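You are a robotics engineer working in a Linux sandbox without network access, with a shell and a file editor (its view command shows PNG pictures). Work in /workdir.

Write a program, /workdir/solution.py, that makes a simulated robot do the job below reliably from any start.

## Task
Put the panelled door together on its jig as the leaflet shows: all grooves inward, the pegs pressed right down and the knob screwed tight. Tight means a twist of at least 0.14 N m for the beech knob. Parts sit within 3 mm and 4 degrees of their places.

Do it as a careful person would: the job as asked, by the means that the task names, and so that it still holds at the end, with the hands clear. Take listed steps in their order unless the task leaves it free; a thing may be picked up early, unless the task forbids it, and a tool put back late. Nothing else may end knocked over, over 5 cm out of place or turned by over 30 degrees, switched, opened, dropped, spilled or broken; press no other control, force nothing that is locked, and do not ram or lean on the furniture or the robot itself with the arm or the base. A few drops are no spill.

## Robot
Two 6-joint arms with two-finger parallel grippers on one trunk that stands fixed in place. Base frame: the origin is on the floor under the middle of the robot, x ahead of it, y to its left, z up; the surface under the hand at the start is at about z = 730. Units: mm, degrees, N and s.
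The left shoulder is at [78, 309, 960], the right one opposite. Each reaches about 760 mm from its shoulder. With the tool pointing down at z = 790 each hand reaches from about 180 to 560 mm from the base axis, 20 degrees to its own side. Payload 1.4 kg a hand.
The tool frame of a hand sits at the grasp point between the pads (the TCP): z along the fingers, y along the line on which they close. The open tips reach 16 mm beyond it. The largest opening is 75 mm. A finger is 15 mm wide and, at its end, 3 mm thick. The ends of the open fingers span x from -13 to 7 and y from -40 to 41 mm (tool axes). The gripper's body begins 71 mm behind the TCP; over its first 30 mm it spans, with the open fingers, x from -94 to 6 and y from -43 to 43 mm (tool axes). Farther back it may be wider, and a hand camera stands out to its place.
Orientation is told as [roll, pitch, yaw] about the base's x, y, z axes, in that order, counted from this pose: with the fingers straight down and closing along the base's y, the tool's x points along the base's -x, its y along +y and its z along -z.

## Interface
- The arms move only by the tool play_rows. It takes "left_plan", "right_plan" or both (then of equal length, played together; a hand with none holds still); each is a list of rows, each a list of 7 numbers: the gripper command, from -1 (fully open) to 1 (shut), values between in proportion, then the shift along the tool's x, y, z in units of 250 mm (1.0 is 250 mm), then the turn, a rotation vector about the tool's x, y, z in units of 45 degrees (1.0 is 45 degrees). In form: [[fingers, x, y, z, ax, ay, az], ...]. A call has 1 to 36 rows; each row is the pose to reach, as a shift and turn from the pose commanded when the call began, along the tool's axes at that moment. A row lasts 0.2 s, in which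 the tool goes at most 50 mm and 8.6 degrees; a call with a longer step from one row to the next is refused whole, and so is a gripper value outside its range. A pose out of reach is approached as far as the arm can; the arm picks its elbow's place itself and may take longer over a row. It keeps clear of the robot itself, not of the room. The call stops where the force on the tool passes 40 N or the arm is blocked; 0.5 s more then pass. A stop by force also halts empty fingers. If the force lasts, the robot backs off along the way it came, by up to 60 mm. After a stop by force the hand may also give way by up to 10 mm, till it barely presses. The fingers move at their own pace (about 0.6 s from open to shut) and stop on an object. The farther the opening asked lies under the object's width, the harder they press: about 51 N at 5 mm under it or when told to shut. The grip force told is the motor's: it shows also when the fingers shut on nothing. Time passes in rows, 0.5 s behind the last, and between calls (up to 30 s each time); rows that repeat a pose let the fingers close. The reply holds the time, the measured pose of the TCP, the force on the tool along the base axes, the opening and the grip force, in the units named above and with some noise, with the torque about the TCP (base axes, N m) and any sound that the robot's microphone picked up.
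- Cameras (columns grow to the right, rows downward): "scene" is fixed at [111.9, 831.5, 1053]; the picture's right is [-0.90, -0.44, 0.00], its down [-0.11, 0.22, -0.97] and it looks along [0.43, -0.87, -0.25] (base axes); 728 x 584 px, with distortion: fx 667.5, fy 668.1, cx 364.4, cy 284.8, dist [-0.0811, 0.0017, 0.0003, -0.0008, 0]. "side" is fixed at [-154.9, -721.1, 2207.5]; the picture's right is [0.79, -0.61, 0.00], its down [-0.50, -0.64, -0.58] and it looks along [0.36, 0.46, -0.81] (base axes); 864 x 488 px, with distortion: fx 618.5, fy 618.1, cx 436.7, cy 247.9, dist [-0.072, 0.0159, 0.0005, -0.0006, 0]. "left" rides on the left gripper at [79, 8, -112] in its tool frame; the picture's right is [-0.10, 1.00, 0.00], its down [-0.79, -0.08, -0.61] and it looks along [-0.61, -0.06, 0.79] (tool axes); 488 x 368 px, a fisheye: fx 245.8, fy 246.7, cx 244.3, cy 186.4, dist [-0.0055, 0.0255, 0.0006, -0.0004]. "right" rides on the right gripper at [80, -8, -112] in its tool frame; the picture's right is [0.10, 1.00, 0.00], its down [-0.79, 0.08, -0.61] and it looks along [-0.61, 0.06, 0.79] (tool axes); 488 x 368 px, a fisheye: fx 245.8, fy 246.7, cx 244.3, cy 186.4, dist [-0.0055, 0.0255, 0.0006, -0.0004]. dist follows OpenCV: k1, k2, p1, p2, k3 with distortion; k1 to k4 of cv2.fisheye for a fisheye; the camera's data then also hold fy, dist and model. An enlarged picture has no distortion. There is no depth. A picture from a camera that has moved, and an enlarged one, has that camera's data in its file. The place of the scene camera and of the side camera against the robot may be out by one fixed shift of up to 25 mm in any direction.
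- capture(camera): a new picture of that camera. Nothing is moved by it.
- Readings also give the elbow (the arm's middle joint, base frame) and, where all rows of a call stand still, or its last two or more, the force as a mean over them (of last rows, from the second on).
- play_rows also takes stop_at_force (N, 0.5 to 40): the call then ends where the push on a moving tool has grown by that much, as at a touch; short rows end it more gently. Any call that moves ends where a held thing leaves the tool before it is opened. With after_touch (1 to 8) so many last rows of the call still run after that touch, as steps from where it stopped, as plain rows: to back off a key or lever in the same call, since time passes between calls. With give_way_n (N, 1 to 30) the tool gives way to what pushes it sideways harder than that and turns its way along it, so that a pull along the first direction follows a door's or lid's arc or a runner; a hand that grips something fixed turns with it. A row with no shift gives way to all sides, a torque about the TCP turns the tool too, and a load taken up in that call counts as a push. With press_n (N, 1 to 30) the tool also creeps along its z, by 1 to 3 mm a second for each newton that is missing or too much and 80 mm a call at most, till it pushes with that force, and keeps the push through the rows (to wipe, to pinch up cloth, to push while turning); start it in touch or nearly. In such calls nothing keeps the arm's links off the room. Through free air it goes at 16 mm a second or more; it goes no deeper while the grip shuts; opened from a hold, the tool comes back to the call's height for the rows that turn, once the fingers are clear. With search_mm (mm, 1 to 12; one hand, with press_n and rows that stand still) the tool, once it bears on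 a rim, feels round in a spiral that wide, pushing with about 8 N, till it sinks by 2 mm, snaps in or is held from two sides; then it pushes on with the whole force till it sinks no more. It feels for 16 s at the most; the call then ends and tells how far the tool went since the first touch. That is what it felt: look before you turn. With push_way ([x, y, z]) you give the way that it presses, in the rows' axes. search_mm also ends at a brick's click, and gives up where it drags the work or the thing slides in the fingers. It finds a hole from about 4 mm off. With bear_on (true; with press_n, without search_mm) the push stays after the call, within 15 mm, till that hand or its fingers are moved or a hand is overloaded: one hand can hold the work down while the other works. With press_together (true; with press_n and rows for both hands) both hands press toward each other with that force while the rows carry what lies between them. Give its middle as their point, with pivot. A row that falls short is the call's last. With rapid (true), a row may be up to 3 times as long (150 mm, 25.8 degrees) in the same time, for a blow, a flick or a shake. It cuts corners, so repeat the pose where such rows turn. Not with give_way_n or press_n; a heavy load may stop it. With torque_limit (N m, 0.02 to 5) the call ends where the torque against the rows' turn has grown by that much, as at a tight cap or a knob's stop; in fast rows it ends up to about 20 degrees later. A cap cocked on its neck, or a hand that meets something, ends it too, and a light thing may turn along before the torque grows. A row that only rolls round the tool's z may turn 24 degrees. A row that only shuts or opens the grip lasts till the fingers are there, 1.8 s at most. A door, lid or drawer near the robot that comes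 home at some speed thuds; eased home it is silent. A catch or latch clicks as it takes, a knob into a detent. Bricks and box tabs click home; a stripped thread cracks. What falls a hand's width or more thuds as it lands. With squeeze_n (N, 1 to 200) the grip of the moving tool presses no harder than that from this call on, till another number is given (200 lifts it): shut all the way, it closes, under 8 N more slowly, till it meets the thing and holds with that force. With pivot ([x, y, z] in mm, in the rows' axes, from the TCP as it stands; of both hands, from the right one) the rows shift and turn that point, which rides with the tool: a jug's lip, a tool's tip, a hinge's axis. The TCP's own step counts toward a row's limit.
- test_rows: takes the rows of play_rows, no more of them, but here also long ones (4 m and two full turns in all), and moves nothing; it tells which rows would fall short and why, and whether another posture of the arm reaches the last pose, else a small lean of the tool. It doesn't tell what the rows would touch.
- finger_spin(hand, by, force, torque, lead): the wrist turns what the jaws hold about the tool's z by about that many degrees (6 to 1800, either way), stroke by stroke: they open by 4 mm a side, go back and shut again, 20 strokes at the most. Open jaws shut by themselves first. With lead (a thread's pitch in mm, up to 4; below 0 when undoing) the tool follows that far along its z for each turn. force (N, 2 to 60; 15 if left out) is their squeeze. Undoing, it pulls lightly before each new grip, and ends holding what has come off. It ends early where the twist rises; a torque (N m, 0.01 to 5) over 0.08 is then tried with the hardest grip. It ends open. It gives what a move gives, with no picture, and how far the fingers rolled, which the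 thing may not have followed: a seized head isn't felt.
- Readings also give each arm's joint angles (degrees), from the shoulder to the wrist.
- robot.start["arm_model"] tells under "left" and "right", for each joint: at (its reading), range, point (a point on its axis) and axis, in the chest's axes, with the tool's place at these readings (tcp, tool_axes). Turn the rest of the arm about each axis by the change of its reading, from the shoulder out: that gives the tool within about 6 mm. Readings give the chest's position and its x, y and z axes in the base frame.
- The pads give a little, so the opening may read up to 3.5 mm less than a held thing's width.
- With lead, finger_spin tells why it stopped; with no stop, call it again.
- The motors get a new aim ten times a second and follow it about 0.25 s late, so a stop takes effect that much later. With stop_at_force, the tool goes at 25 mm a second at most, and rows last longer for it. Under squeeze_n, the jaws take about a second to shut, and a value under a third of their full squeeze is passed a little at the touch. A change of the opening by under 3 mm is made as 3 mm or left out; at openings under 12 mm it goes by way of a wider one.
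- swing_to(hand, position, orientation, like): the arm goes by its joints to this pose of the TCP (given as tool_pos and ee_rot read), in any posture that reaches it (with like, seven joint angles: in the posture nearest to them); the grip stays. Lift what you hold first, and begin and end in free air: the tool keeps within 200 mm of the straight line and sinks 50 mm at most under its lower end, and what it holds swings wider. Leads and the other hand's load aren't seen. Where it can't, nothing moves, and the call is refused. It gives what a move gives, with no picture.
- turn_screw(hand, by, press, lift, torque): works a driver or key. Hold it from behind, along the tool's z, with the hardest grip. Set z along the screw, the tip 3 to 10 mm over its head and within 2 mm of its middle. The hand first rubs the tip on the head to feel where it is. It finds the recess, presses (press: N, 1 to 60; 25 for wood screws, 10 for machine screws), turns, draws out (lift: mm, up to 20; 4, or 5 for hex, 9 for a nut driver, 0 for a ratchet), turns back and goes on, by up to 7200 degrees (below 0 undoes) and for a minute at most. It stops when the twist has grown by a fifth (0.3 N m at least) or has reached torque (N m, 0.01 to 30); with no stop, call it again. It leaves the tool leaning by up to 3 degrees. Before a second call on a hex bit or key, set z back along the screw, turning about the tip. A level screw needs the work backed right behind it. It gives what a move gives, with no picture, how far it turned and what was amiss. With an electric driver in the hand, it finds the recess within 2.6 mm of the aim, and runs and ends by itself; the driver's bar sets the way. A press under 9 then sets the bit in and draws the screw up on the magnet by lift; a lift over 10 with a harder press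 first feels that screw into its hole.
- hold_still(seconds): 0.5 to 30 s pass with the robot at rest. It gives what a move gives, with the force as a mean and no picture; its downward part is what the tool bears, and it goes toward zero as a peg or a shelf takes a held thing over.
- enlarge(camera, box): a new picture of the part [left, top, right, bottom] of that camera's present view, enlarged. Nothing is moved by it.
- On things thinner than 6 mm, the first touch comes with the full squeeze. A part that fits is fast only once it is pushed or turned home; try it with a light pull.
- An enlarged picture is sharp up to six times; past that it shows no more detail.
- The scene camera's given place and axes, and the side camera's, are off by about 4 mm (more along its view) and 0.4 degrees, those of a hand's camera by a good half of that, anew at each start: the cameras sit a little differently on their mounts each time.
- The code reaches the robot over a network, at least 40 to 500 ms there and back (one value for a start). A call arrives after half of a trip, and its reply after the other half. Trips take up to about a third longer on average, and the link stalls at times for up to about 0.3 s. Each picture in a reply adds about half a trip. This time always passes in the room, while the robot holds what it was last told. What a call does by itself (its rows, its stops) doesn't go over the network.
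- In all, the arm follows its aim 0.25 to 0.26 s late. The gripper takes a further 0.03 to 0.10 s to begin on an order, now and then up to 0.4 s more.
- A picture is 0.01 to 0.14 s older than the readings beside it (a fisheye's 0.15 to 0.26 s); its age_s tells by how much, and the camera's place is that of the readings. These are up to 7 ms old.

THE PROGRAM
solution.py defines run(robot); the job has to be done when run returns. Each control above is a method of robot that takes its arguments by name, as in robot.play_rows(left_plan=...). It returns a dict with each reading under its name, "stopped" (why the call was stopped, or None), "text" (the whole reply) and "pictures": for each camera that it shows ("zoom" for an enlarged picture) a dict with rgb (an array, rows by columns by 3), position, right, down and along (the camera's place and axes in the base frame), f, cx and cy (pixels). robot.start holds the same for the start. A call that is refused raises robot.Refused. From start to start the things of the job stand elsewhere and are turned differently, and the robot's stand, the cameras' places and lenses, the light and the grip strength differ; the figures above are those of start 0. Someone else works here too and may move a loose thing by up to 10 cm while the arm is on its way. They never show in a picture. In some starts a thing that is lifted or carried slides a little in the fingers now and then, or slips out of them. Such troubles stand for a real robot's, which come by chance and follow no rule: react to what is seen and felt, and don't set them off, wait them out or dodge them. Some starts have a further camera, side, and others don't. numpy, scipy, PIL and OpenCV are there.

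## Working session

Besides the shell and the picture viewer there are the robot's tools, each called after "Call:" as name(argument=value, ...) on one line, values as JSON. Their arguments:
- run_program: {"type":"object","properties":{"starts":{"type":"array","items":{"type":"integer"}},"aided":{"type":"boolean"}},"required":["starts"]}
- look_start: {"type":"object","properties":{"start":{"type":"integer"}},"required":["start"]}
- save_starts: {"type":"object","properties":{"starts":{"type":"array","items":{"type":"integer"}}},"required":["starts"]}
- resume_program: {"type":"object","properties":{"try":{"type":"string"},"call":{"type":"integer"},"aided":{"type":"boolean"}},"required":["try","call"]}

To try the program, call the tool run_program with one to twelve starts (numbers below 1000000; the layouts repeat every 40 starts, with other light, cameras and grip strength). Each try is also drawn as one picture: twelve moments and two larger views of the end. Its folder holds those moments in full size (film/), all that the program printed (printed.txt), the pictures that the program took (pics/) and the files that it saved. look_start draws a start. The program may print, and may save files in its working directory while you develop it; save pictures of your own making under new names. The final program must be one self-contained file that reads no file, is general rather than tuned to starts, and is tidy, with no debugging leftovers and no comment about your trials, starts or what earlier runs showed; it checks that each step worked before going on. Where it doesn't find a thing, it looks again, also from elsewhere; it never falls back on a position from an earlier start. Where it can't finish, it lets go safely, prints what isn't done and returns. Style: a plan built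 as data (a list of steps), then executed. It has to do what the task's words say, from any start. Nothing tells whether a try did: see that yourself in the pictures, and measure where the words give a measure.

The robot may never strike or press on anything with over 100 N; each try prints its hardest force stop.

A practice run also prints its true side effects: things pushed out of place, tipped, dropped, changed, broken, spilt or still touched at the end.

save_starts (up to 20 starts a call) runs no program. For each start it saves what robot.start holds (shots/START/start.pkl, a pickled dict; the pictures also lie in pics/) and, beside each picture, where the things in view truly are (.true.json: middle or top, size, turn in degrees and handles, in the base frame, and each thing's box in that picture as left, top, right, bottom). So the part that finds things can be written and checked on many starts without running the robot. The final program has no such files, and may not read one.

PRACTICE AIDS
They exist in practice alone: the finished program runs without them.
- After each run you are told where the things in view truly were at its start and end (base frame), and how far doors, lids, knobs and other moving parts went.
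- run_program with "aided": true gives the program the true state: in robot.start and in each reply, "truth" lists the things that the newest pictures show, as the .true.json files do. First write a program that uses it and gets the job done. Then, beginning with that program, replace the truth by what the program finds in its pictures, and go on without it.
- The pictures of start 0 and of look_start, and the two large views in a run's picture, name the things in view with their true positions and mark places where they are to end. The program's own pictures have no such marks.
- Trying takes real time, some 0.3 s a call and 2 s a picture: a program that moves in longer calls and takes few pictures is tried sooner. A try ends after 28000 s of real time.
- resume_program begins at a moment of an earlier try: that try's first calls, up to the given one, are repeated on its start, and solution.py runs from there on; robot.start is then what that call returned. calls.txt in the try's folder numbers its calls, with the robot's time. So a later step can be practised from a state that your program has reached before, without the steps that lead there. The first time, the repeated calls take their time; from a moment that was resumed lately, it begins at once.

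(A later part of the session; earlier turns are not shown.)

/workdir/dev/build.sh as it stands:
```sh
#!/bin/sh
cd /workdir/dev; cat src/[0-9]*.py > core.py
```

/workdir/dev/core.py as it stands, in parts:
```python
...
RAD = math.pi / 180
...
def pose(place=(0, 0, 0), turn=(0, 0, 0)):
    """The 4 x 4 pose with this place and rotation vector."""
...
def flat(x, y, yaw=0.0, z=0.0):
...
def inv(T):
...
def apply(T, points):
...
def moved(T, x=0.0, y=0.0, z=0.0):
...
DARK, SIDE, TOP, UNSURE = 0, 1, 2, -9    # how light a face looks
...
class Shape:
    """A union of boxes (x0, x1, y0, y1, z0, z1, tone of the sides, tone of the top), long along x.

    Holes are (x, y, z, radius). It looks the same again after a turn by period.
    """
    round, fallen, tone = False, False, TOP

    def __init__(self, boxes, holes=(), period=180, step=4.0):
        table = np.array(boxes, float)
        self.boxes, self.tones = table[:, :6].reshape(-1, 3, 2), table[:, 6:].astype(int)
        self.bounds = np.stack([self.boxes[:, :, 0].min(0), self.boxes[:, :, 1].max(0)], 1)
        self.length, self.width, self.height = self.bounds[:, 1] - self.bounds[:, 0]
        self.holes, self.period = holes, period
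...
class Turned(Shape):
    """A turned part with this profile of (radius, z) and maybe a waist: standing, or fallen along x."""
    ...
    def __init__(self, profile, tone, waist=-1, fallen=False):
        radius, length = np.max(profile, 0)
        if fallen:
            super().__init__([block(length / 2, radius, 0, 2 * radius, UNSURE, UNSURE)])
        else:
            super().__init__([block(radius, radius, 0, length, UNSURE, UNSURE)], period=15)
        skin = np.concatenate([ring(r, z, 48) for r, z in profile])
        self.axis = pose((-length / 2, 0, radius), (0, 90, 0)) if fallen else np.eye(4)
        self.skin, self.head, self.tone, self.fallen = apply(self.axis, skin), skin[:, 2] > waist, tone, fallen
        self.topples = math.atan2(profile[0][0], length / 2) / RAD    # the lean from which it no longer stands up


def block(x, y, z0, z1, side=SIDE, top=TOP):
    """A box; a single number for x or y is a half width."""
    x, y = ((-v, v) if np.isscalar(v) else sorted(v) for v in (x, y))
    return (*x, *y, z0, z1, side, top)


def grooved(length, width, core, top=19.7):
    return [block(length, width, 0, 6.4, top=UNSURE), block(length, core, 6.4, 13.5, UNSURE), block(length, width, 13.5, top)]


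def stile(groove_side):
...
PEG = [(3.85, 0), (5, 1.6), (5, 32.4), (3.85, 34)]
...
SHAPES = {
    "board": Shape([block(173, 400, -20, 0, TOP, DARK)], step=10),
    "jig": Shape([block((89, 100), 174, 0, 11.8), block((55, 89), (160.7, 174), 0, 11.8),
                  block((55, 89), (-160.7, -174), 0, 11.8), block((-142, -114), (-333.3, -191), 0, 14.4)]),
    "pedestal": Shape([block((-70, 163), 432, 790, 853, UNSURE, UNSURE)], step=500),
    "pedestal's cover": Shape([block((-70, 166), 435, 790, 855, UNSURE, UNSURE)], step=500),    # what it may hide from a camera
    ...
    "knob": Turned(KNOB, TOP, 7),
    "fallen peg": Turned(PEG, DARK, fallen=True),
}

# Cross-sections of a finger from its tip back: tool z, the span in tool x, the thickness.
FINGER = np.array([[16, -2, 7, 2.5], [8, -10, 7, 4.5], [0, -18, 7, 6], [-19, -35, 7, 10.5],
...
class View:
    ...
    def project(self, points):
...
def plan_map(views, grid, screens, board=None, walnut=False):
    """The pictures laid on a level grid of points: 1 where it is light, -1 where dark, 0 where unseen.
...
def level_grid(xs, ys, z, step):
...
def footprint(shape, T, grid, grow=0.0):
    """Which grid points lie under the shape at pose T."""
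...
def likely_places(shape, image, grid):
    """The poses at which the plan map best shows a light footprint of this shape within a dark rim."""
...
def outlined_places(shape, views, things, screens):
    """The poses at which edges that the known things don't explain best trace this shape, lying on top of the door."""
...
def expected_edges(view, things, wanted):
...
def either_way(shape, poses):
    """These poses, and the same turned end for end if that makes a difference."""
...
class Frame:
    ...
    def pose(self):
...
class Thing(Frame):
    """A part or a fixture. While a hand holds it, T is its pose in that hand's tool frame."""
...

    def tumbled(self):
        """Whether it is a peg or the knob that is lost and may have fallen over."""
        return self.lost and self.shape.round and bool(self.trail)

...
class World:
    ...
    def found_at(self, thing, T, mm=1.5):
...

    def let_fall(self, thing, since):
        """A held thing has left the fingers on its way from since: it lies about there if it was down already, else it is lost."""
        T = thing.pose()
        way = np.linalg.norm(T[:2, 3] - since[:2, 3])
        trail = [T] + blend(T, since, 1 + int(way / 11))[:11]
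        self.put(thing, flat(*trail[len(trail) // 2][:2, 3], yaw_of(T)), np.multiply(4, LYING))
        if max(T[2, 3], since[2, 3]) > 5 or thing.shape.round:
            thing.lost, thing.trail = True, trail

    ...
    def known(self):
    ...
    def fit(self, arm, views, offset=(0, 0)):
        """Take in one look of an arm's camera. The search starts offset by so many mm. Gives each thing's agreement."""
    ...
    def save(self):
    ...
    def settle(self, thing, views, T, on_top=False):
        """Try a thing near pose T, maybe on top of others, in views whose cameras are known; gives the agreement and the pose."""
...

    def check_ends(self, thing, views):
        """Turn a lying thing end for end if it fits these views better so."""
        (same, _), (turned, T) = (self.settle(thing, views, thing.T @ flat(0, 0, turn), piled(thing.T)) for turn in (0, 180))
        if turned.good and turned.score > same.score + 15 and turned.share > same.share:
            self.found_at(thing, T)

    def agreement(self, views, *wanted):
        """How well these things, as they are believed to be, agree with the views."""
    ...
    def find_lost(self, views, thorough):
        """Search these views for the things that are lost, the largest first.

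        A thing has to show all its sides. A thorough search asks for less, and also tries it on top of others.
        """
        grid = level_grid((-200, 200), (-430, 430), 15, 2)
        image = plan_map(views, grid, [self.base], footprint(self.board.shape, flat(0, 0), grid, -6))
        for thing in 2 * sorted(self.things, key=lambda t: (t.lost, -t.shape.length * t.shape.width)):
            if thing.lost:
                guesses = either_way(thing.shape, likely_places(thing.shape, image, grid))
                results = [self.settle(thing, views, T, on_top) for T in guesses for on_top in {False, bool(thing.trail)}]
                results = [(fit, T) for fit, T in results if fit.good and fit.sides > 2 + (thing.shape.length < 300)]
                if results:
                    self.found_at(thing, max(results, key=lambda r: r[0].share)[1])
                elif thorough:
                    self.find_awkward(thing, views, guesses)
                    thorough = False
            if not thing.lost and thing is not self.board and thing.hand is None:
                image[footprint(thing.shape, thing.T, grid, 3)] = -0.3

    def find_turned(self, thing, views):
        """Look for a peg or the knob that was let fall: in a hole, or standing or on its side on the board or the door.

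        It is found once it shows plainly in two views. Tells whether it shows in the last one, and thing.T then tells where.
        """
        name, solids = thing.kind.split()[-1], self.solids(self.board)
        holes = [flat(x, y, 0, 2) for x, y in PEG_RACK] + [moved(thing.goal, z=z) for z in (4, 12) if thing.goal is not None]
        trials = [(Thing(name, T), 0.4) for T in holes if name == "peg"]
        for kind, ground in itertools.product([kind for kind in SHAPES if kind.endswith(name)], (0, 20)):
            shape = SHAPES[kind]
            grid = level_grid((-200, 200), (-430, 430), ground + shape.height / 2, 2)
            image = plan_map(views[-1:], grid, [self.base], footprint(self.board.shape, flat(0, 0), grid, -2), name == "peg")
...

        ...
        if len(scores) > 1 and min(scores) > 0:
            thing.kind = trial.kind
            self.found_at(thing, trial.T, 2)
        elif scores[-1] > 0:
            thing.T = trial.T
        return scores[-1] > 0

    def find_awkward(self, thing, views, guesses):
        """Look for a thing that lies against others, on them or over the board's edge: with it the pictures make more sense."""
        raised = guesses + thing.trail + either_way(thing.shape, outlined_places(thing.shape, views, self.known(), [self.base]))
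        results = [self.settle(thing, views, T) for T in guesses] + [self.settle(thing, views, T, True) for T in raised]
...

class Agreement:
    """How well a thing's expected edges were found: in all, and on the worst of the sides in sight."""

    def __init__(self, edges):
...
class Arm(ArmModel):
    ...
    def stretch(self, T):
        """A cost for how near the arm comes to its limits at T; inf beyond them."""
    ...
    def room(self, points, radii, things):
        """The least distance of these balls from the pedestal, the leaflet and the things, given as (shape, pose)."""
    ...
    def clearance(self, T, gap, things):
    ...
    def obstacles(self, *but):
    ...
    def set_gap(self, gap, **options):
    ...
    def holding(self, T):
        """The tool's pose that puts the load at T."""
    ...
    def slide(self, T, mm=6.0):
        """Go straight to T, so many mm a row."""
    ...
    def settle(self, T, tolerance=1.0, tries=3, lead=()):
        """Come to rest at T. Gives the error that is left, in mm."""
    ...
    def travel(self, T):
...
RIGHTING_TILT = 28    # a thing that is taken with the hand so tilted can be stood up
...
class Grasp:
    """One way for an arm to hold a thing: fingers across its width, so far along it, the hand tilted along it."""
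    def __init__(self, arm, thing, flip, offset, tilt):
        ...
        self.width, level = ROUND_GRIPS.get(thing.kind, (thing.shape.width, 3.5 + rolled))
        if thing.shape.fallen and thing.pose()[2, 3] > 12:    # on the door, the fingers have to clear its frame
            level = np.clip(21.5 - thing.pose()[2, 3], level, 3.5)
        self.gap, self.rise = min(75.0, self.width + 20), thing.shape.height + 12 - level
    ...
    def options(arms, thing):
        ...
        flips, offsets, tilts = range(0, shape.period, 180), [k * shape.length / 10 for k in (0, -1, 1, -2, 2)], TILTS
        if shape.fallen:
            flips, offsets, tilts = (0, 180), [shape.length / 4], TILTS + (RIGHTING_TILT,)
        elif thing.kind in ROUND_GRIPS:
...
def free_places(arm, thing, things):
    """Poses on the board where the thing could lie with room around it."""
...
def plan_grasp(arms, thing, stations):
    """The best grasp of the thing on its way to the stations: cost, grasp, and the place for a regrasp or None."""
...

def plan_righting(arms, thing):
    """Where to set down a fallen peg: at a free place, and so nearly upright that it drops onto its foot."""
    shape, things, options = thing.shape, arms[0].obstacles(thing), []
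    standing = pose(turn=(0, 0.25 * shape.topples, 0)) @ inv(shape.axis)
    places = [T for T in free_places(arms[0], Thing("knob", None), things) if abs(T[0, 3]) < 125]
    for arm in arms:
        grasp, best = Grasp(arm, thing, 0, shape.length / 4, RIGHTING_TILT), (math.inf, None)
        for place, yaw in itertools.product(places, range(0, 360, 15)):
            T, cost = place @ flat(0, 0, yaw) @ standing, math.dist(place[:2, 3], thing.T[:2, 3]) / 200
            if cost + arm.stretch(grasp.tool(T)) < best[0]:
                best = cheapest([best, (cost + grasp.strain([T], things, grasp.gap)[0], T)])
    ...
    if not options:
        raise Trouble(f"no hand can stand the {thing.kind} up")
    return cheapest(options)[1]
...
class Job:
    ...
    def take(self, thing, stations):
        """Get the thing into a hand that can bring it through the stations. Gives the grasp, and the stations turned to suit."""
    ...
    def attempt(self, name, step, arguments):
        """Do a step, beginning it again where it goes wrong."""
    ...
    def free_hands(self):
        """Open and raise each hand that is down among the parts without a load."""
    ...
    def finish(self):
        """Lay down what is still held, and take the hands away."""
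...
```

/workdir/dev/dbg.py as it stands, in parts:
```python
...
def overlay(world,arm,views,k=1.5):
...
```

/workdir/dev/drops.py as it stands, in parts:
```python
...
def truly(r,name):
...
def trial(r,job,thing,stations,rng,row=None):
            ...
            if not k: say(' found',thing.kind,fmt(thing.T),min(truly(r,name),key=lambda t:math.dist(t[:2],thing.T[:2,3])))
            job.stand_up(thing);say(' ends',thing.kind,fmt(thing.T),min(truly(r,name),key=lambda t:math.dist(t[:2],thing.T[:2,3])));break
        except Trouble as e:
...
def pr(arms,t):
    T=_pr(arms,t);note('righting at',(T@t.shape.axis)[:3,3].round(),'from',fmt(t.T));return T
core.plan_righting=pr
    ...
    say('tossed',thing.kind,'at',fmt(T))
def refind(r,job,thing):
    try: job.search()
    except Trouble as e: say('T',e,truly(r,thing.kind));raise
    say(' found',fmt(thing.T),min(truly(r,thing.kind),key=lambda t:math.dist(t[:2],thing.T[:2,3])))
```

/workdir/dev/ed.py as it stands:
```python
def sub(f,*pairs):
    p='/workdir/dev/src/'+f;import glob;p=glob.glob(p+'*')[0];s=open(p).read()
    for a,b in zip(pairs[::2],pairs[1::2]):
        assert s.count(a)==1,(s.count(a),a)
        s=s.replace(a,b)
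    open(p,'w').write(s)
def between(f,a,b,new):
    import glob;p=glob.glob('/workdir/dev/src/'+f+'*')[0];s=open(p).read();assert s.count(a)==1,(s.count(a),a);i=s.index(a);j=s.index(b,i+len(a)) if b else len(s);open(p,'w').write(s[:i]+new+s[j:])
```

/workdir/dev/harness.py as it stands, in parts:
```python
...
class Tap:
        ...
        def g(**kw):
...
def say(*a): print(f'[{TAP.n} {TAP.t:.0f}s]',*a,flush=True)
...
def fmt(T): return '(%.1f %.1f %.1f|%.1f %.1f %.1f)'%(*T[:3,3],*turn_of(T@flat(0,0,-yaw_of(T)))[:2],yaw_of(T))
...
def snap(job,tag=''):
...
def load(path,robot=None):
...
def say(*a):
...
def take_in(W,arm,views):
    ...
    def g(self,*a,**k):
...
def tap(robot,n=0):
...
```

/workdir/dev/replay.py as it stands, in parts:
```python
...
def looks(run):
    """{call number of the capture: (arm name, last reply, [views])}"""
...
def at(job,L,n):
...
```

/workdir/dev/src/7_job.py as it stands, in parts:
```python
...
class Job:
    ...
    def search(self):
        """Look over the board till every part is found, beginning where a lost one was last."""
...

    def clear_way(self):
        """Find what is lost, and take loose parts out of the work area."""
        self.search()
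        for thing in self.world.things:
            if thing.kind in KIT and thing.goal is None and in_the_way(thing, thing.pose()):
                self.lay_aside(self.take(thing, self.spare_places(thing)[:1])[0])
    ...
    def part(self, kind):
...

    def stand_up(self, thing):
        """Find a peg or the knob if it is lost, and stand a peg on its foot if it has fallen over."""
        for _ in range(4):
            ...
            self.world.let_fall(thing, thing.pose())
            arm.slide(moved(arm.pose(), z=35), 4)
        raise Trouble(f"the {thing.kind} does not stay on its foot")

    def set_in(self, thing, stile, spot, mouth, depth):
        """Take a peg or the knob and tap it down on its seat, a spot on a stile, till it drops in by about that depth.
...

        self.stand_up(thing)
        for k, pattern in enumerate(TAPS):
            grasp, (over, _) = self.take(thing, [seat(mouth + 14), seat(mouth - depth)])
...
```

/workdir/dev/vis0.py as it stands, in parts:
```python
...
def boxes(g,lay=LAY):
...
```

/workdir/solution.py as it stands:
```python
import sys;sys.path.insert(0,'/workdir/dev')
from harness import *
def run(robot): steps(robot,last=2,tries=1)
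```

View /tmp/s.png

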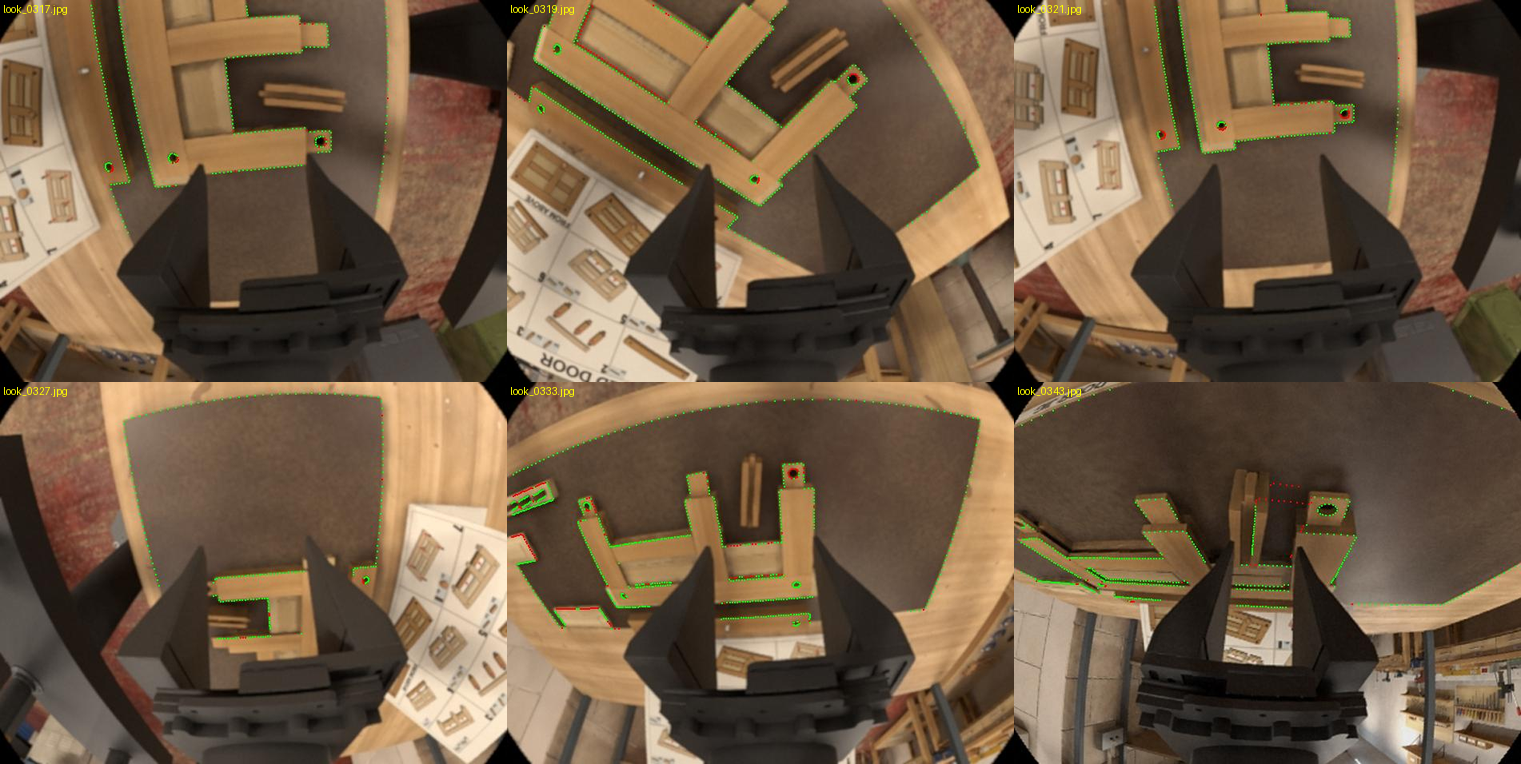

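```bash
cd /workdir; python3 --version; grep -n "fallen\|topples\|\.axis" dev/src/*.py | cut -c1-190; python3 - <<'E'
import sys;sys.path.insert(0,'/workdir/dev')
from ed import *
sub('2','''        self.axis = pose((-length / 2, 0, radius), (0, 90, 0)) if fallen else np.eye(4)
        self.skin, self.head, self.tone, self.fallen = apply(self.axis, skin), skin[:, 2] > waist, tone, fallen
        self.topples = math.atan2(profile[0][0], length / 2) / RAD    # the lean from which it no longer stands up
''','''        axis = pose((-length / 2, 0, radius), (0, 90, 0)) if fallen else np.eye(4)
        self.skin, self.head, self.tone, self.fallen = apply(axis, skin), skin[:, 2] > waist, tone, fallen
        self.righted = pose(turn=(0, 3, 0)) @ inv(axis)


class Rolled(Shape):
    """A rail or a muntin that has rolled onto its side, maybe with a groove on top."""
    fallen = True

    def __init__(self, shape):
        shoulder, height = shape.boxes[0, 0, 1], shape.width
        super().__init__([block(shoulder, (3.5 * side, 9.8 * side), 0, height) for side in (-1, 1)] + [
            block(shoulder, 3.5, 0, height, top=UNSURE), block(shape.length / 2, 2.3, 7, height - 7, UNSURE, UNSURE)])
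        self.righted = pose((0, height / 2, 0), (math.atan2(19.6, height) / RAD + 12, 0, 0)) @ flat(0, 9.8)
''','''    Holes are (x, y, z, radius). It looks the same again after a turn by period.
''','''    Holes are (x, y, z, radius). It looks the same again after a turn by period. A fallen shape tells as righted
    the pose in which to let it go, so that it drops the right way up.
''','''    "fallen peg": Turned(PEG, DARK, fallen=True),
}
''','''    "fallen peg": Turned(PEG, DARK, fallen=True),
}
SHAPES.update({"fallen " + kind: Rolled(shape) for kind, shape in SHAPES.items() if kind.endswith(("rail", "muntin"))})
''')
sub('4','''    def tumbled(self):''','''    def kinds(self):
        """As what it may show: after a fall, also on its side."""
        return [kind for kind in SHAPES if kind.endswith(self.kind.removeprefix("fallen "))] if self.trail else [self.kind]

    def tumbled(self):''',
'''> 5 or thing.shape.round:''','''> 5 or thing.shape.round or thing.shape.fallen:''',
'''itertools.product([kind for kind in SHAPES if kind.endswith(name)], (0, 20))''','''itertools.product(thing.kinds(), (0, 20))''')
between('4','''                guesses = either_way(thing.shape, likely_places''','''                elif thorough:''','''                guesses = [(kind, T) for kind in thing.kinds() for T in either_way(SHAPES[kind], likely_places(SHAPES[kind], image, grid))]
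                results = [r for on_top in {False, bool(thing.trail)} for r in self.try_out(guesses, views, on_top)]
                results = [(fit, trial) for fit, trial in results if fit.sides > 2 + (thing.shape.length < 300)]
                if results:
                    self.found_as(thing, max(results, key=lambda r: r[0].share - 0.05 * r[1].shape.fallen)[1])
''')
between('4','''        raised = guesses + thing.trail + either_way(''','''

class Agreement''','''        raised = guesses + [(thing.kind, T) for T in thing.trail]
        for kind in thing.kinds():
            raised += [(kind, T) for T in either_way(SHAPES[kind], outlined_places(SHAPES[kind], views, self.known(), [self.base]))]
        results = self.try_out(guesses, views, False) + self.try_out(raised, views, True)
        results = sorted((r for r in results if r[0].sides > 1), key=lambda r: -r[0].score)[:5]
        without = self.agreement(views, *self.known()).score
        gains = [(self.agreement(views, *self.known(), trial).score - without, trial) for _, trial in results]
        gain, trial = max(gains, key=lambda r: r[0], default=(0, None))
        if gain > 20 * len(views):
            self.found_as(thing, trial)
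''')
sub('4','''    def check_ends(self''','''    def try_out(self, guesses, views, on_top):
        """Settle guesses, each a kind and a pose. Gives the agreement and a trial thing for those that fit."""
        results = [(kind, *self.settle(Thing(kind, T), views, T, on_top)) for kind, T in guesses]
        return [(fit, Thing(kind, T)) for kind, fit, T in results if fit.good]

    def check_ends(self''','''    def let_fall(self''','''    def found_as(self, thing, trial):
        thing.kind = trial.kind
        self.found_at(thing, trial.T, 2)

    def let_fall(self''','''            thing.kind = trial.kind
            self.found_at(thing, trial.T, 2)
        elif scores''','''            self.found_as(thing, trial)
        elif scores''')
sub('6','''        if thing.shape.fallen and thing.pose()[2, 3] > 12:    # on the door, the fingers have to clear its frame
''','''        if isinstance(thing.shape, Rolled):
            level = thing.shape.height - 11
        elif thing.shape.fallen and thing.pose()[2, 3] > 12:    # on the door, the fingers have to clear its frame
''','''        if shape.fallen:
            flips''','''        if thing.kind == "fallen peg":
            flips''')
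between('6','''def plan_righting(arms, thing):''','''            if cost + arm.stretch''','''def plan_righting(arms, thing):
    """Where to let go of a fallen thing: at a free place, and so that it drops the right way up."""
    shape, things, options = thing.shape, arms[0].obstacles(thing), []
    upright = Thing("knob" if shape.round else thing.kind.removeprefix("fallen "), None)    # for the room that it needs
    places = [T for T in free_places(arms[0], upright, things) if abs(T[0, 3]) < 125]
    for arm in arms:
        grasp, best = Grasp(arm, thing, 0, *((shape.length / 4, RIGHTING_TILT) if shape.round else (0, 0))), (math.inf, None)
        for place, yaw in itertools.product(places, range(0, 360, upright.shape.period)):
            T, cost = place @ flat(0, 0, yaw) @ shape.righted, math.dist(place[:2, 3], thing.T[:2, 3]) / 200
''')
sub('6','''no hand can stand the {thing.kind} up''','''no hand can right the {thing.kind}''')
sub('7','''        """Find what is lost, and take loose parts out of the work area."""
        self.search()
        for thing in self.world.things:
''','''        """Find what is lost, right what has fallen over, and take loose parts out of the work area."""
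        self.search()
        for thing in self.world.things:
            self.set_right(thing)
''','''        self.stand_up(thing)
        for k, pattern''','''        self.set_right(thing)
        for k, pattern''')
s=open('/workdir/dev/src/7_job.py').read()
i=s.index('    def stand_up(self');j=s.index('    def set_in(self');body=s[i:j]
s=s[:i]+s[j:]
body=body.replace('stand_up','set_right').replace('Find a peg or the knob if it is lost, and stand a peg on its foot if it has fallen over.','Find a thing if it is lost, and turn it the right way up if it has fallen over.').replace('arm.slide(moved(arm.pose(), z=35), 4)','arm.slide(arm.pose() @ pose((0, 0, -35)), 4)').replace('does not stay on its foot','does not stay the right way up')
s=s.replace('    def clear_way(self)',body+'    def clear_way(self)')
open('/workdir/dev/src/7_job.py','w').write(s)
E
sed -i 's/stand_up/set_right/g; s/(T@t.shape.axis)\[:3,3\].round()/fmt(T)/' dev/drops.py; sh dev/build.sh
cat > /tmp/b4.py <<'E'
import sys;sys.path.insert(0,'/workdir/dev')
from replay import *
import harness;harness.TAP=None
for run,ns in (('058_start327',(317,319,321,333,343,347)),('057_start327',(315,331,343,348,362,364,366,378,380,394))):
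  L=looks(run)
  job=load(f'/workdir/runs/055_start327/snap_278.pkl');W=job.world
  t=job.part('short muntin');t.lost=True
  for n in sorted(L):
    if n>max(ns): break
    t.lost=True;t.trail=[t.T];arm=at(job,L,n);W.take_in(arm,arm.views)
    if n in ns:
        t0=time.time();W.find_lost(arm.views,False);f=W.agreement(arm.views,t);print(run,n,'lost' if t.lost else (t.kind,fmt(t.T),f.count,round(f.share,2)),round(time.time()-t0,1))
        if t.shape.fallen and not t.lost and n in (317,333):
            t0=time.time();T=plan_righting(job.arms,t);c,g,via=plan_grasp(job.arms,t,[T]);print('   right at',fmt(T),c,g.arm.name,g.offset,g.tilt,via,round(time.time()-t0,1))
E
OMP_NUM_THREADS=1 python3 /tmp/b4.py
```

```text
Python 3.13.15
dev/src/2_shapes.py:17:    round, fallen, tone = False, False, TOP
dev/src/2_shapes.py:50:    """A turned part with this profile of (radius, z) and maybe a waist: standing, or fallen along x."""
dev/src/2_shapes.py:53:    def __init__(self, profile, tone, waist=-1, fallen=False):
dev/src/2_shapes.py:55:        if fallen:
dev/src/2_shapes.py:60:        self.axis = pose((-length / 2, 0, radius), (0, 90, 0)) if fallen else np.eye(4)
dev/src/2_shapes.py:61:        self.skin, self.head, self.tone, self.fallen = apply(self.axis, skin), skin[:, 2] > waist, tone, fallen
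dev/src/2_shapes.py:62:        self.topples = math.atan2(profile[0][0], length / 2) / RAD    # the lean from which it no longer stands up
dev/src/2_shapes.py:110:    roll = 0 if shape.fallen else 0.7
dev/src/2_shapes.py:136:    "fallen peg": Turned(PEG, DARK, fallen=True),
dev/src/3_vision.py:319:            if thing.shape.tone == DARK and (thing.shape.fallen or thing.hand is None and not any(len(e.points) > 8 for e in found)):
dev/src/4_filter.py:46:        self.trail = []    # the poses from which it may have fallen
dev/src/4_filter.py:54:        """Whether it is a peg or the knob that is lost and may have fallen over."""
dev/src/4_filter.py:431:                if free and T[2, 3] > -3 and (shape.fallen or tilt_of(T) < 10):
dev/src/6_grasp.py:7:ROUND_GRIPS = {"peg": (10, 21), "knob": (30, 13), "knob stile": (6, 21.5), "fallen peg": (10, 1.3)}
dev/src/6_grasp.py:37:        if thing.shape.fallen and thing.pose()[2, 3] > 12:    # on the door, the fingers have to clear its frame
dev/src/6_grasp.py:55:        if shape.fallen:
dev/src/6_grasp.py:130:    """Where to set down a fallen peg: at a free place, and so nearly upright that it drops onto its foot."""
dev/src/6_grasp.py:132:    standing = pose(turn=(0, 0.25 * shape.topples, 0)) @ inv(shape.axis)
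dev/src/7_job.py:417:        """Find a peg or the knob if it is lost, and stand a peg on its foot if it has fallen over."""
dev/src/7_job.py:421:            if not thing.shape.fallen:
058_start327 317 lost 3.5
058_start327 319 lost 3.5
058_start327 321 lost 3.5
058_start327 333 lost 3.5
058_start327 343 lost 2.3
058_start327 347 lost 3.2
057_start327 315 ('short muntin', '(-54.4 92.2 0.0|0.0 0.0 18.5)', 71, np.float64(1.0)) 1.8
057_start327 331 lost 2.7
057_start327 343 ('short muntin', '(-43.9 106.1 12.5|25.8 -0.9 150.7)', 78, np.float64(0.99)) 1.8
057_start327 348 ('short muntin', '(-45.1 106.4 12.5|24.9 -0.0 151.1)', 81, np.float64(0.95)) 1.8
057_start327 362 lost 3.4
057_start327 364 lost 3.5
057_start327 366 lost 3.5
057_start327 378 lost 3.6
057_start327 380 lost 3.5
057_start327 394 lost 3.4
```

```bash
cd /workdir; cat > /tmp/b5.py <<'E'
import sys;sys.path.insert(0,'/workdir/dev')
from replay import *
import harness;harness.TAP=None
ims=[]
for run,ns in (('058_start327',(317,319,333)),('057_start327',(362,364,394))):
  L=looks(run)
  job=load(f'/workdir/runs/055_start327/snap_278.pkl');W=job.world
  t=job.part('short muntin');t.lost=True
  for n in sorted(L):
    if n>max(ns): break
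    t.lost=True;t.trail=[t.T];arm=at(job,L,n);W.take_in(arm,arm.views)
    if n in ns:
        v=arm.views;grid = level_grid((-200, 200), (-430, 430), 15, 2)
        image = plan_map(v, grid, [W.base], footprint(W.board.shape, flat(0, 0), grid, -6))
        for o in W.known():
            if o is not W.board: image[footprint(o.shape, o.T, grid, 3)] = -0.3
        k='fallen short muntin';best=None
        for T in likely_places(SHAPES[k],image,grid):
            f,U=W.settle(Thing(k,T),v,T);print(run,n,fmt(T),fmt(U),f.count,round(f.share,2),round(f.worst,2),f.sides,f.good)
            if best is None: best=U
        tr=Thing(k,best if best is not None else flat(-74,90,172));W.edges=expected_edges(v[0],W.known()+[tr],[tr])
        for e in W.edges: e.search(3)
        im=dbg.overlay(W,arm,v,4);c=(v[0].project(apply(inv(v[0].camera)@tr.T,[(0,0,20)]))[0]*4).astype(int)
        ims.append(np.pad(im,((250,250),(250,250),(0,0)))[c[1]:c[1]+500,c[0]:c[0]+500])
dbg.save(np.vstack([np.hstack(ims[:3]),np.hstack(ims[3:])]),'/tmp/o.png')
E
OMP_NUM_THREADS=1 python3 /tmp/b5.py
```

```text
058_start327 317 (-74.0 92.0 0.0|0.0 0.0 170.0) (-72.8 89.8 0.0|0.0 0.0 171.5) 40 0.98 0.94 2 True
058_start327 317 (-74.0 90.0 0.0|0.0 0.0 170.0) (-72.9 89.5 0.0|0.0 0.0 171.4) 40 1.0 1.0 2 True
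058_start327 317 (-76.0 92.0 0.0|0.0 0.0 170.0) (-72.9 89.6 0.0|0.0 0.0 171.2) 40 0.98 0.94 2 True
058_start327 319 (-72.0 92.0 0.0|0.0 0.0 170.0) (-73.0 89.8 0.0|0.0 0.0 171.3) 38 1.0 1.0 2 True
058_start327 319 (-72.0 92.0 0.0|0.0 0.0 175.0) (-72.5 89.4 0.0|0.0 0.0 171.5) 38 1.0 1.0 2 True
058_start327 319 (-74.0 92.0 0.0|0.0 0.0 170.0) (-72.8 89.6 0.0|0.0 0.0 171.3) 38 1.0 1.0 2 True
058_start327 333 (-68.0 88.0 0.0|0.0 0.0 170.0) (-72.7 90.1 0.0|0.0 0.0 171.3) 40 1.0 1.0 2 True
058_start327 333 (-70.0 90.0 0.0|0.0 0.0 170.0) (-72.6 89.8 0.0|0.0 0.0 171.2) 40 1.0 1.0 2 True
058_start327 333 (-66.0 88.0 0.0|0.0 0.0 175.0) (-65.7 88.9 0.0|0.0 0.0 171.7) 40 0.85 0.94 2 True
057_start327 362 (-48.0 98.0 0.0|0.0 0.0 155.0) (-48.7 97.5 0.0|0.0 0.0 154.7) 38 1.0 1.0 2 True
057_start327 362 (-50.0 98.0 0.0|0.0 0.0 155.0) (-48.7 97.2 0.0|0.0 0.0 154.5) 39 1.0 1.0 2 True
057_start327 362 (-50.0 98.0 0.0|0.0 0.0 155.0) (-48.7 97.2 0.0|0.0 0.0 154.3) 39 1.0 1.0 2 True
057_start327 364 (-46.0 98.0 0.0|0.0 0.0 155.0) (-49.0 97.8 0.0|0.0 0.0 154.8) 38 0.87 0.81 2 True
057_start327 364 (-48.0 98.0 0.0|0.0 0.0 155.0) (-49.0 97.7 0.0|0.0 0.0 154.1) 38 0.95 0.88 2 True
057_start327 364 (-44.0 96.0 0.0|0.0 0.0 155.0) (-48.8 97.7 0.0|0.0 0.0 154.3) 38 0.95 0.94 2 True
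057_start327 394 (-44.0 98.0 0.0|0.0 0.0 155.0) (-47.9 97.8 0.0|0.0 0.0 153.6) 36 1.0 1.0 2 True
057_start327 394 (-46.0 98.0 0.0|0.0 0.0 155.0) (-48.1 98.2 0.0|0.0 0.0 154.0) 36 1.0 1.0 2 True
057_start327 394 (-42.0 96.0 0.0|0.0 0.0 155.0) (-42.0 95.2 0.0|0.0 0.0 154.0) 34 0.94 1.0 2 True
```

View /tmp/o.png

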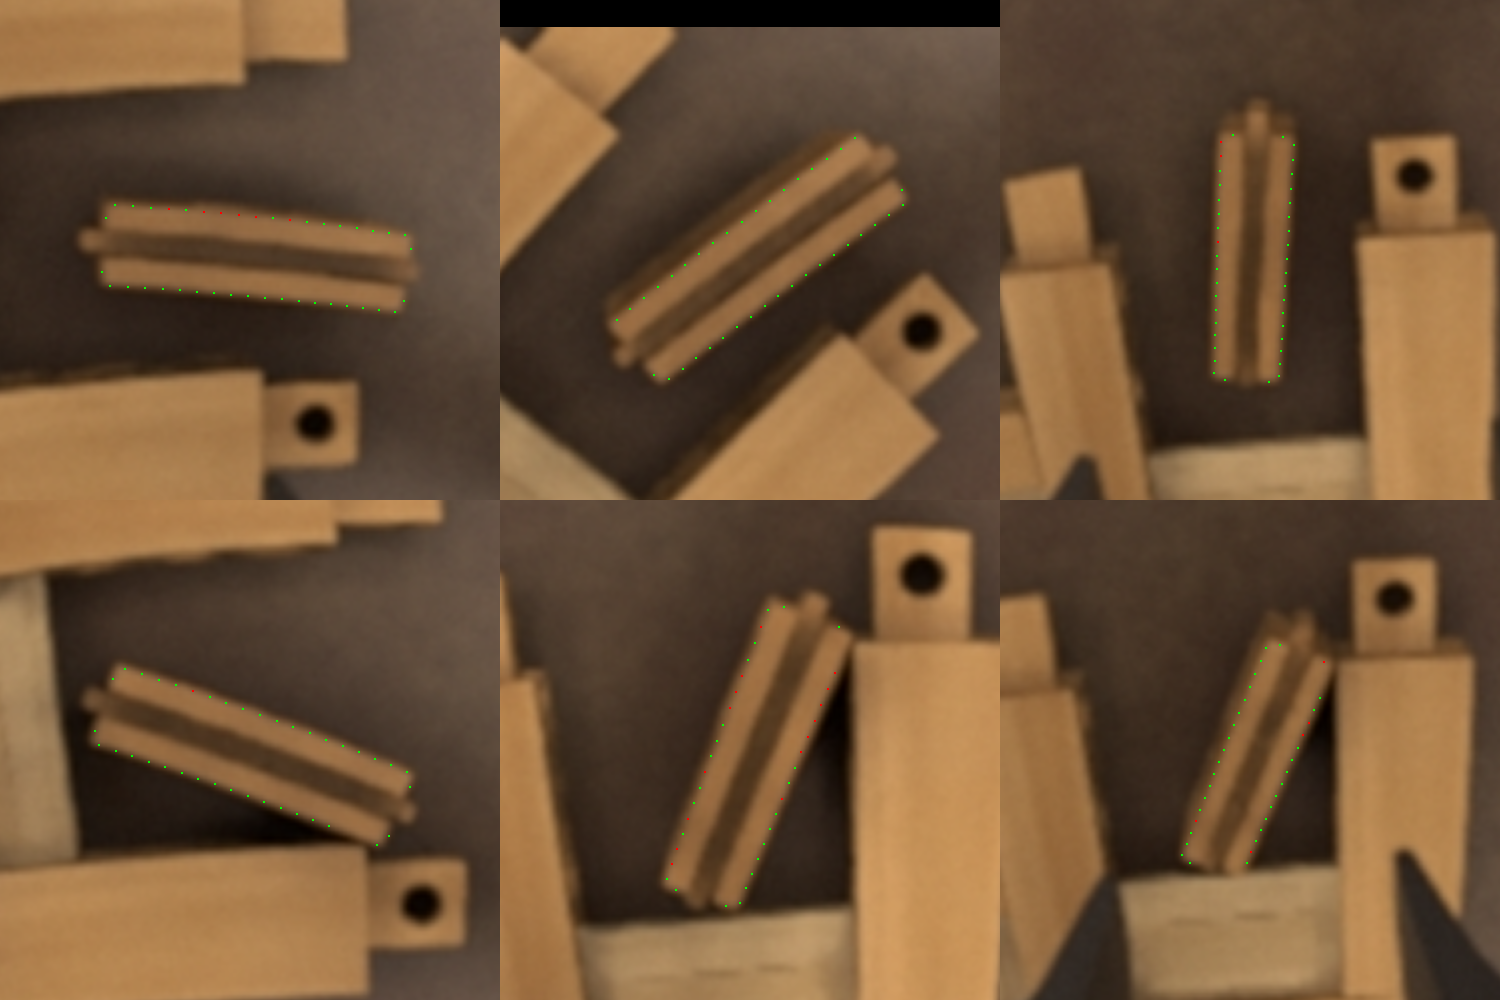

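```bash
cd /workdir; python3 - <<'E'
import sys;sys.path.insert(0,'/workdir/dev')
from ed import *
sub('2','''    """A rail or a muntin that has rolled onto its side, maybe with a groove on top."""''','''    """A rail or a muntin that has rolled onto its side, with a groove on top."""''',
'''        super().__init__([block(shoulder, (3.5 * side, 9.8 * side), 0, height) for side in (-1, 1)] + [
            block(shoulder, 3.5, 0, height, top=UNSURE), block(shape.length / 2, 2.3, 7, height - 7, UNSURE, UNSURE)])
''','''        core = [block(shoulder, 3.5, 6.5, height - 6.5, UNSURE, SIDE), block(shape.length / 2, 2.3, 7, height - 7, UNSURE, UNSURE)]
        super().__init__(core + [block(shoulder, (3.5 * side, 9.8 * side), 0, height) for side in (-1, 1)], step=2)
''')
E
sh dev/build.sh; OMP_NUM_THREADS=1 python3 /tmp/b4.py
```

```text
058_start327 317 ('fallen short muntin', '(-73.0 89.6 0.0|0.0 0.0 171.3)', 159, np.float64(0.99)) 2.1
   right at (-90.0 241.7 7.0|45.4 0.0 0.0) 1.2643541003000396 left 0.0 0 None 1.4
058_start327 319 lost 4.0
058_start327 321 ('fallen short muntin', '(-73.2 89.6 0.0|0.0 0.0 171.2)', 163, np.float64(1.0)) 2.2
058_start327 333 ('fallen short muntin', '(-72.9 89.9 0.0|0.0 0.0 171.1)', 163, np.float64(0.99)) 2.2
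   right at (-90.0 241.7 7.0|45.4 0.0 0.0) 1.263093986666163 left 0.0 0 None 1.4
058_start327 343 lost 2.6
058_start327 347 ('fallen short muntin', '(-72.8 89.5 0.0|0.0 0.0 171.4)', 164, np.float64(1.0)) 2.1
057_start327 315 ('short muntin', '(-54.4 92.2 0.0|0.0 0.0 18.5)', 71, np.float64(1.0)) 2.1
057_start327 331 lost 2.9
057_start327 343 ('short muntin', '(-44.1 106.1 12.4|25.9 -0.9 150.7)', 80, np.float64(0.99)) 2.1
057_start327 348 ('short muntin', '(-45.2 106.3 12.4|24.8 0.0 151.1)', 81, np.float64(0.93)) 2.1
057_start327 362 ('fallen short muntin', '(-48.8 97.2 0.0|0.0 0.0 154.4)', 159, np.float64(1.0)) 2.2
057_start327 364 ('fallen short muntin', '(-48.7 97.7 0.0|0.0 0.0 154.6)', 154, np.float64(1.0)) 2.1
057_start327 366 ('fallen short muntin', '(-48.4 97.9 0.0|0.0 0.0 154.4)', 159, np.float64(0.99)) 2.1
057_start327 378 ('fallen short muntin', '(-48.5 97.3 0.0|0.0 0.0 154.4)', 158, np.float64(1.0)) 2.1
057_start327 380 ('fallen short muntin', '(-48.6 98.1 0.0|0.0 0.0 154.5)', 154, np.float64(0.99)) 2.1
057_start327 394 lost 3.9
```

```bash
cd /workdir; python3 - <<'E'
s=open('/workdir/dev/drops.py').read()
i=s.index('def refind')
s=s[:i]+'''def refind(r,job,thing):
    name=thing.kind.removeprefix('fallen ');near=lambda:min(truly(r,name),key=lambda t:math.dist(t[:2],thing.T[:2,3]),default=None)
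    try: job.search()
    except Trouble as e: say('T',e,truly(r,name));raise
    say(' found',thing.kind[:6],fmt(thing.T),near())
    for k in range(3):
        if thing.shape.fallen or thing.lost:
            try: job.set_right(thing);say(' righted',fmt(thing.T),near())
            except Trouble as e: say('T',e,truly(r,name));job.free_hands()
'''
open('/workdir/dev/drops.py','w').write(s)
E
cp dev/exp_toss.py solution.py
```

```text
(no output)
```

Call:
resume_program(try="055_start327", call=278, aided=true)

```text
start 327: the program ran to its end; ended at 2330 s after 463 calls; force stops 0; side effects: none; picture: runs/062_start327/film.png
truly, at the start (base frame, mm): knob stile middle [632.0, 5.0, 766.0], turned -90.0 degrees; end rail middle [547.0, 227.0, 760.0], turned -90.0 degrees; end rail middle [547.0, 367.0, 760.0], turned -90.0 degrees; middle rail middle [547.0, 297.0, 760.0], turned -90.0 degrees; long muntin middle [409.0, 295.0, 760.0], turned -90.0 degrees; short muntin middle [347.0, 275.0, 760.0], turned -90.0 degrees; long panel middle [613.0, -280.0, 759.0], turned -90.0 degrees; short panel middle [437.0, -227.0, 759.0], turned -90.0 degrees; long panel middle [526.0, -280.0, 759.0], turned -90.0 degrees; short panel middle [437.0, -344.0, 759.0], turned -90.0 degrees; walnut peg middle [357.0, -200.0, 769.0], turned -90.0 degrees; walnut peg middle [357.0, -238.0, 769.0], turned -90.0 degrees; walnut peg middle [357.0, -276.0, 769.0], turned -90.0 degrees; walnut peg middle [357.0, -314.0, 769.0], turned -90.0 degrees; beech knob middle [357.0, -367.0, 765.0], turned -90.0 degrees; door jig board middle [485.0, 5.0, 747.0], turned -90.0 degrees
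truly, at the end (base frame, mm): knob stile middle [632.0, 5.0, 766.0], turned -90.0 degrees; end rail middle [473.0, -134.0, 760.0], turned -90.0 degrees; end rail middle [473.0, 147.0, 760.0], turned 89.0 degrees; middle rail middle [474.0, 32.0, 760.0], turned -90.0 degrees; long muntin middle [474.0, -50.0, 760.0], turned -90.0 degrees; short muntin middle [474.0, 89.0, 760.0], turned 90.0 degrees; long panel middle [435.0, -50.0, 759.0], turned 90.0 degrees; short panel middle [512.0, 88.0, 759.0], turned 90.0 degrees; long panel middle [512.0, -50.0, 759.0], turned -90.0 degrees; short panel middle [436.0, 89.0, 759.0], turned -91.0 degrees; walnut peg middle [357.0, -200.0, 769.0], turned -90.0 degrees; walnut peg middle [357.0, -238.0, 769.0], turned -90.0 degrees; walnut peg middle [357.0, -276.0, 769.0], turned -90.0 degrees; walnut peg middle [357.0, -314.0, 769.0], turned -90.0 degrees; beech knob middle [357.0, -367.0, 765.0], turned -90.0 degrees
[289 787s] tossed short muntin at (14.9 52.3 34.0|-6.7 -0.5 -110.9)
[302 853s]  found short  (16.0 52.3 20.0|-2.2 -0.2 69.9) (15, 53, 30, 2)
[313 897s]   !! play_rows stopped in row 12 (left hand): the held thing left the tool None
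[316 902s] tossed short muntin at (-72.2 105.1 34.0|6.6 6.5 10.1)
[318 908s]  found short  (-54.1 93.9 0.0|0.0 0.0 20.4) (-54, 94, 10, 0)
[328 936s]   !! play_rows stopped in row 9 (left hand): the held thing left the tool None
[331 942s] tossed short muntin at (0.9 141.1 34.0|6.0 -2.9 -6.1)
[335 955s]  found short  (-19.5 123.1 19.6|-0.3 -0.0 2.1) (-19, 124, 30, 0)
[347 995s] tossed short muntin at (-33.2 114.4 34.0|7.8 -1.2 -50.7)
[349 1003s]  found short  (-50.2 97.6 0.0|0.0 0.0 167.7) (-50, 98, 10, 0)
[361 1038s] tossed short muntin at (-79.2 57.8 34.0|9.2 -2.2 23.1)
[365 1053s]  found short  (-76.9 60.7 6.1|-25.8 -9.9 21.4) (-78, 65, 16, 30)
[415 1185s]   !! play_rows stopped in row 9 (right hand): the held thing left the tool None
[418 1191s] tossed short panel at (-17.2 12.8 34.0|3.2 0.2 -45.6)
[421 1201s]  found short  (-30.6 -321.8 0.0|0.0 0.0 93.4) (-30, -322, 9, 0)
[432 1234s] tossed short panel at (-1.1 -90.4 34.0|3.8 3.9 -77.7)
[466 1384s]  found short  (1.3 -88.5 19.4|-0.0 0.2 -78.3) (1, -90, 29, 0)
[479 1430s] tossed short panel at (-48.8 -124.6 34.0|0.6 7.0 128.6)
[481 1434s]  found short  (-54.4 -111.4 16.0|-23.6 -0.3 112.0) (-54, -108, 25, 23)
[491 1462s] tossed short panel at (63.1 -30.1 34.0|5.0 -4.8 73.4)
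[496 1480s]  found short  (64.1 -28.4 19.5|-0.2 -0.1 75.9) (65, -28, 29, 0)
[507 1515s] tossed short panel at (35.8 -64.4 34.0|6.0 0.4 99.8)
[530 1623s]  found short  (29.2 -59.1 18.8|0.7 -1.7 93.8) (32, -58, 29, 2)
[590 1806s] tossed long panel at (-68.2 27.1 34.0|0.9 -3.7 156.2)
[595 1829s]  found long p (-69.4 33.7 19.3|-0.0 -0.2 155.0) (-69, 34, 29, 0)
[606 1863s] tossed long panel at (-78.2 -34.6 34.0|7.3 -4.0 123.5)
[611 1884s]  found long p (-95.8 -34.3 0.0|0.0 0.0 135.0) (-95, -34, 9, 0)
[624 1927s] tossed long panel at (57.8 -59.2 34.0|4.3 -2.7 -90.8)
[654 2071s]  found long p (55.0 -59.3 20.3|-0.2 -0.1 90.2) (56, -60, 29, 0)
[666 2107s] tossed long panel at (-33.6 -20.7 34.0|0.0 3.1 -52.9)
[674 2146s]  found long p (-33.3 -25.5 19.5|0.3 -0.6 -51.6) (-33, -26, 29, 0)
[686 2181s] tossed long panel at (-56.6 -132.7 34.0|-0.7 4.8 123.5)
[690 2193s]  found long p (-58.9 -121.8 19.4|-0.2 0.1 120.7) (-59, -121, 29, 0)
real 2444 s 8@365 9@530 10@690
```

```bash
cd /workdir; cat >> dev/drops.py <<'E'
def roll_over(job,thing,rng,box=(-130,10,-150,150),roll=68,z=9):
    """Take the thing and let it go rolled, so that it lands on its side."""
    for k in range(4):
        try: grasp,_=job.take(thing,[flat(-50,0,0,10)]);break
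        except Trouble as e:
            say('T take',e)
            if k==3 or 'not found' in str(e): raise
            job.free_hands()
    arm=grasp.arm
    for k in range(3000):
        T=flat(rng.uniform(*box[:2]),rng.uniform(*box[2:]),rng.uniform(0,360),z+thing.shape.width/2+k/100)@pose(turn=(roll,0,0))
        p=apply(T,thing.shape.edges)
        if arm.stretch(arm.holding(T))<4 and arm.clearance(arm.holding(T),grasp.gap,arm.obstacles())>6 and arm.room(p,0*p[:,0],arm.obstacles())>15: break
    with contextlib.suppress(Trouble):
        arm.travel(arm.holding(T));arm.set_gap(min(75,grasp.width+8))
    if thing.hand: arm.load=None;job.world.let_fall(thing,thing.pose())
    arm.slide(arm.pose()@pose((0,0,-35)))
    say('rolled',thing.kind,'at',fmt(T))
E
cat > solution.py <<'E'
import sys;sys.path.insert(0,'/workdir/dev')
from drops import *
import drops
def run(robot):
    r=tap(robot);job=Job(r);rng=np.random.default_rng(int(robot.start['left_tool_pos'][0]));core.TRIES=5;truly(r,'x')
    try:
        for p in PLAN[:2]: job.attempt(*p)
        for kind in ('short muntin','long muntin','middle rail','end rail'):
            t=job.part(kind)
            for _ in range(2): roll_over(job,t,rng);refind(r,job,t)
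            job.clear_way()
    except Trouble as e: say('TROUBLE',e)
    finally: snap(job);job.finish();finish()
E
```

```text
(no output)
```

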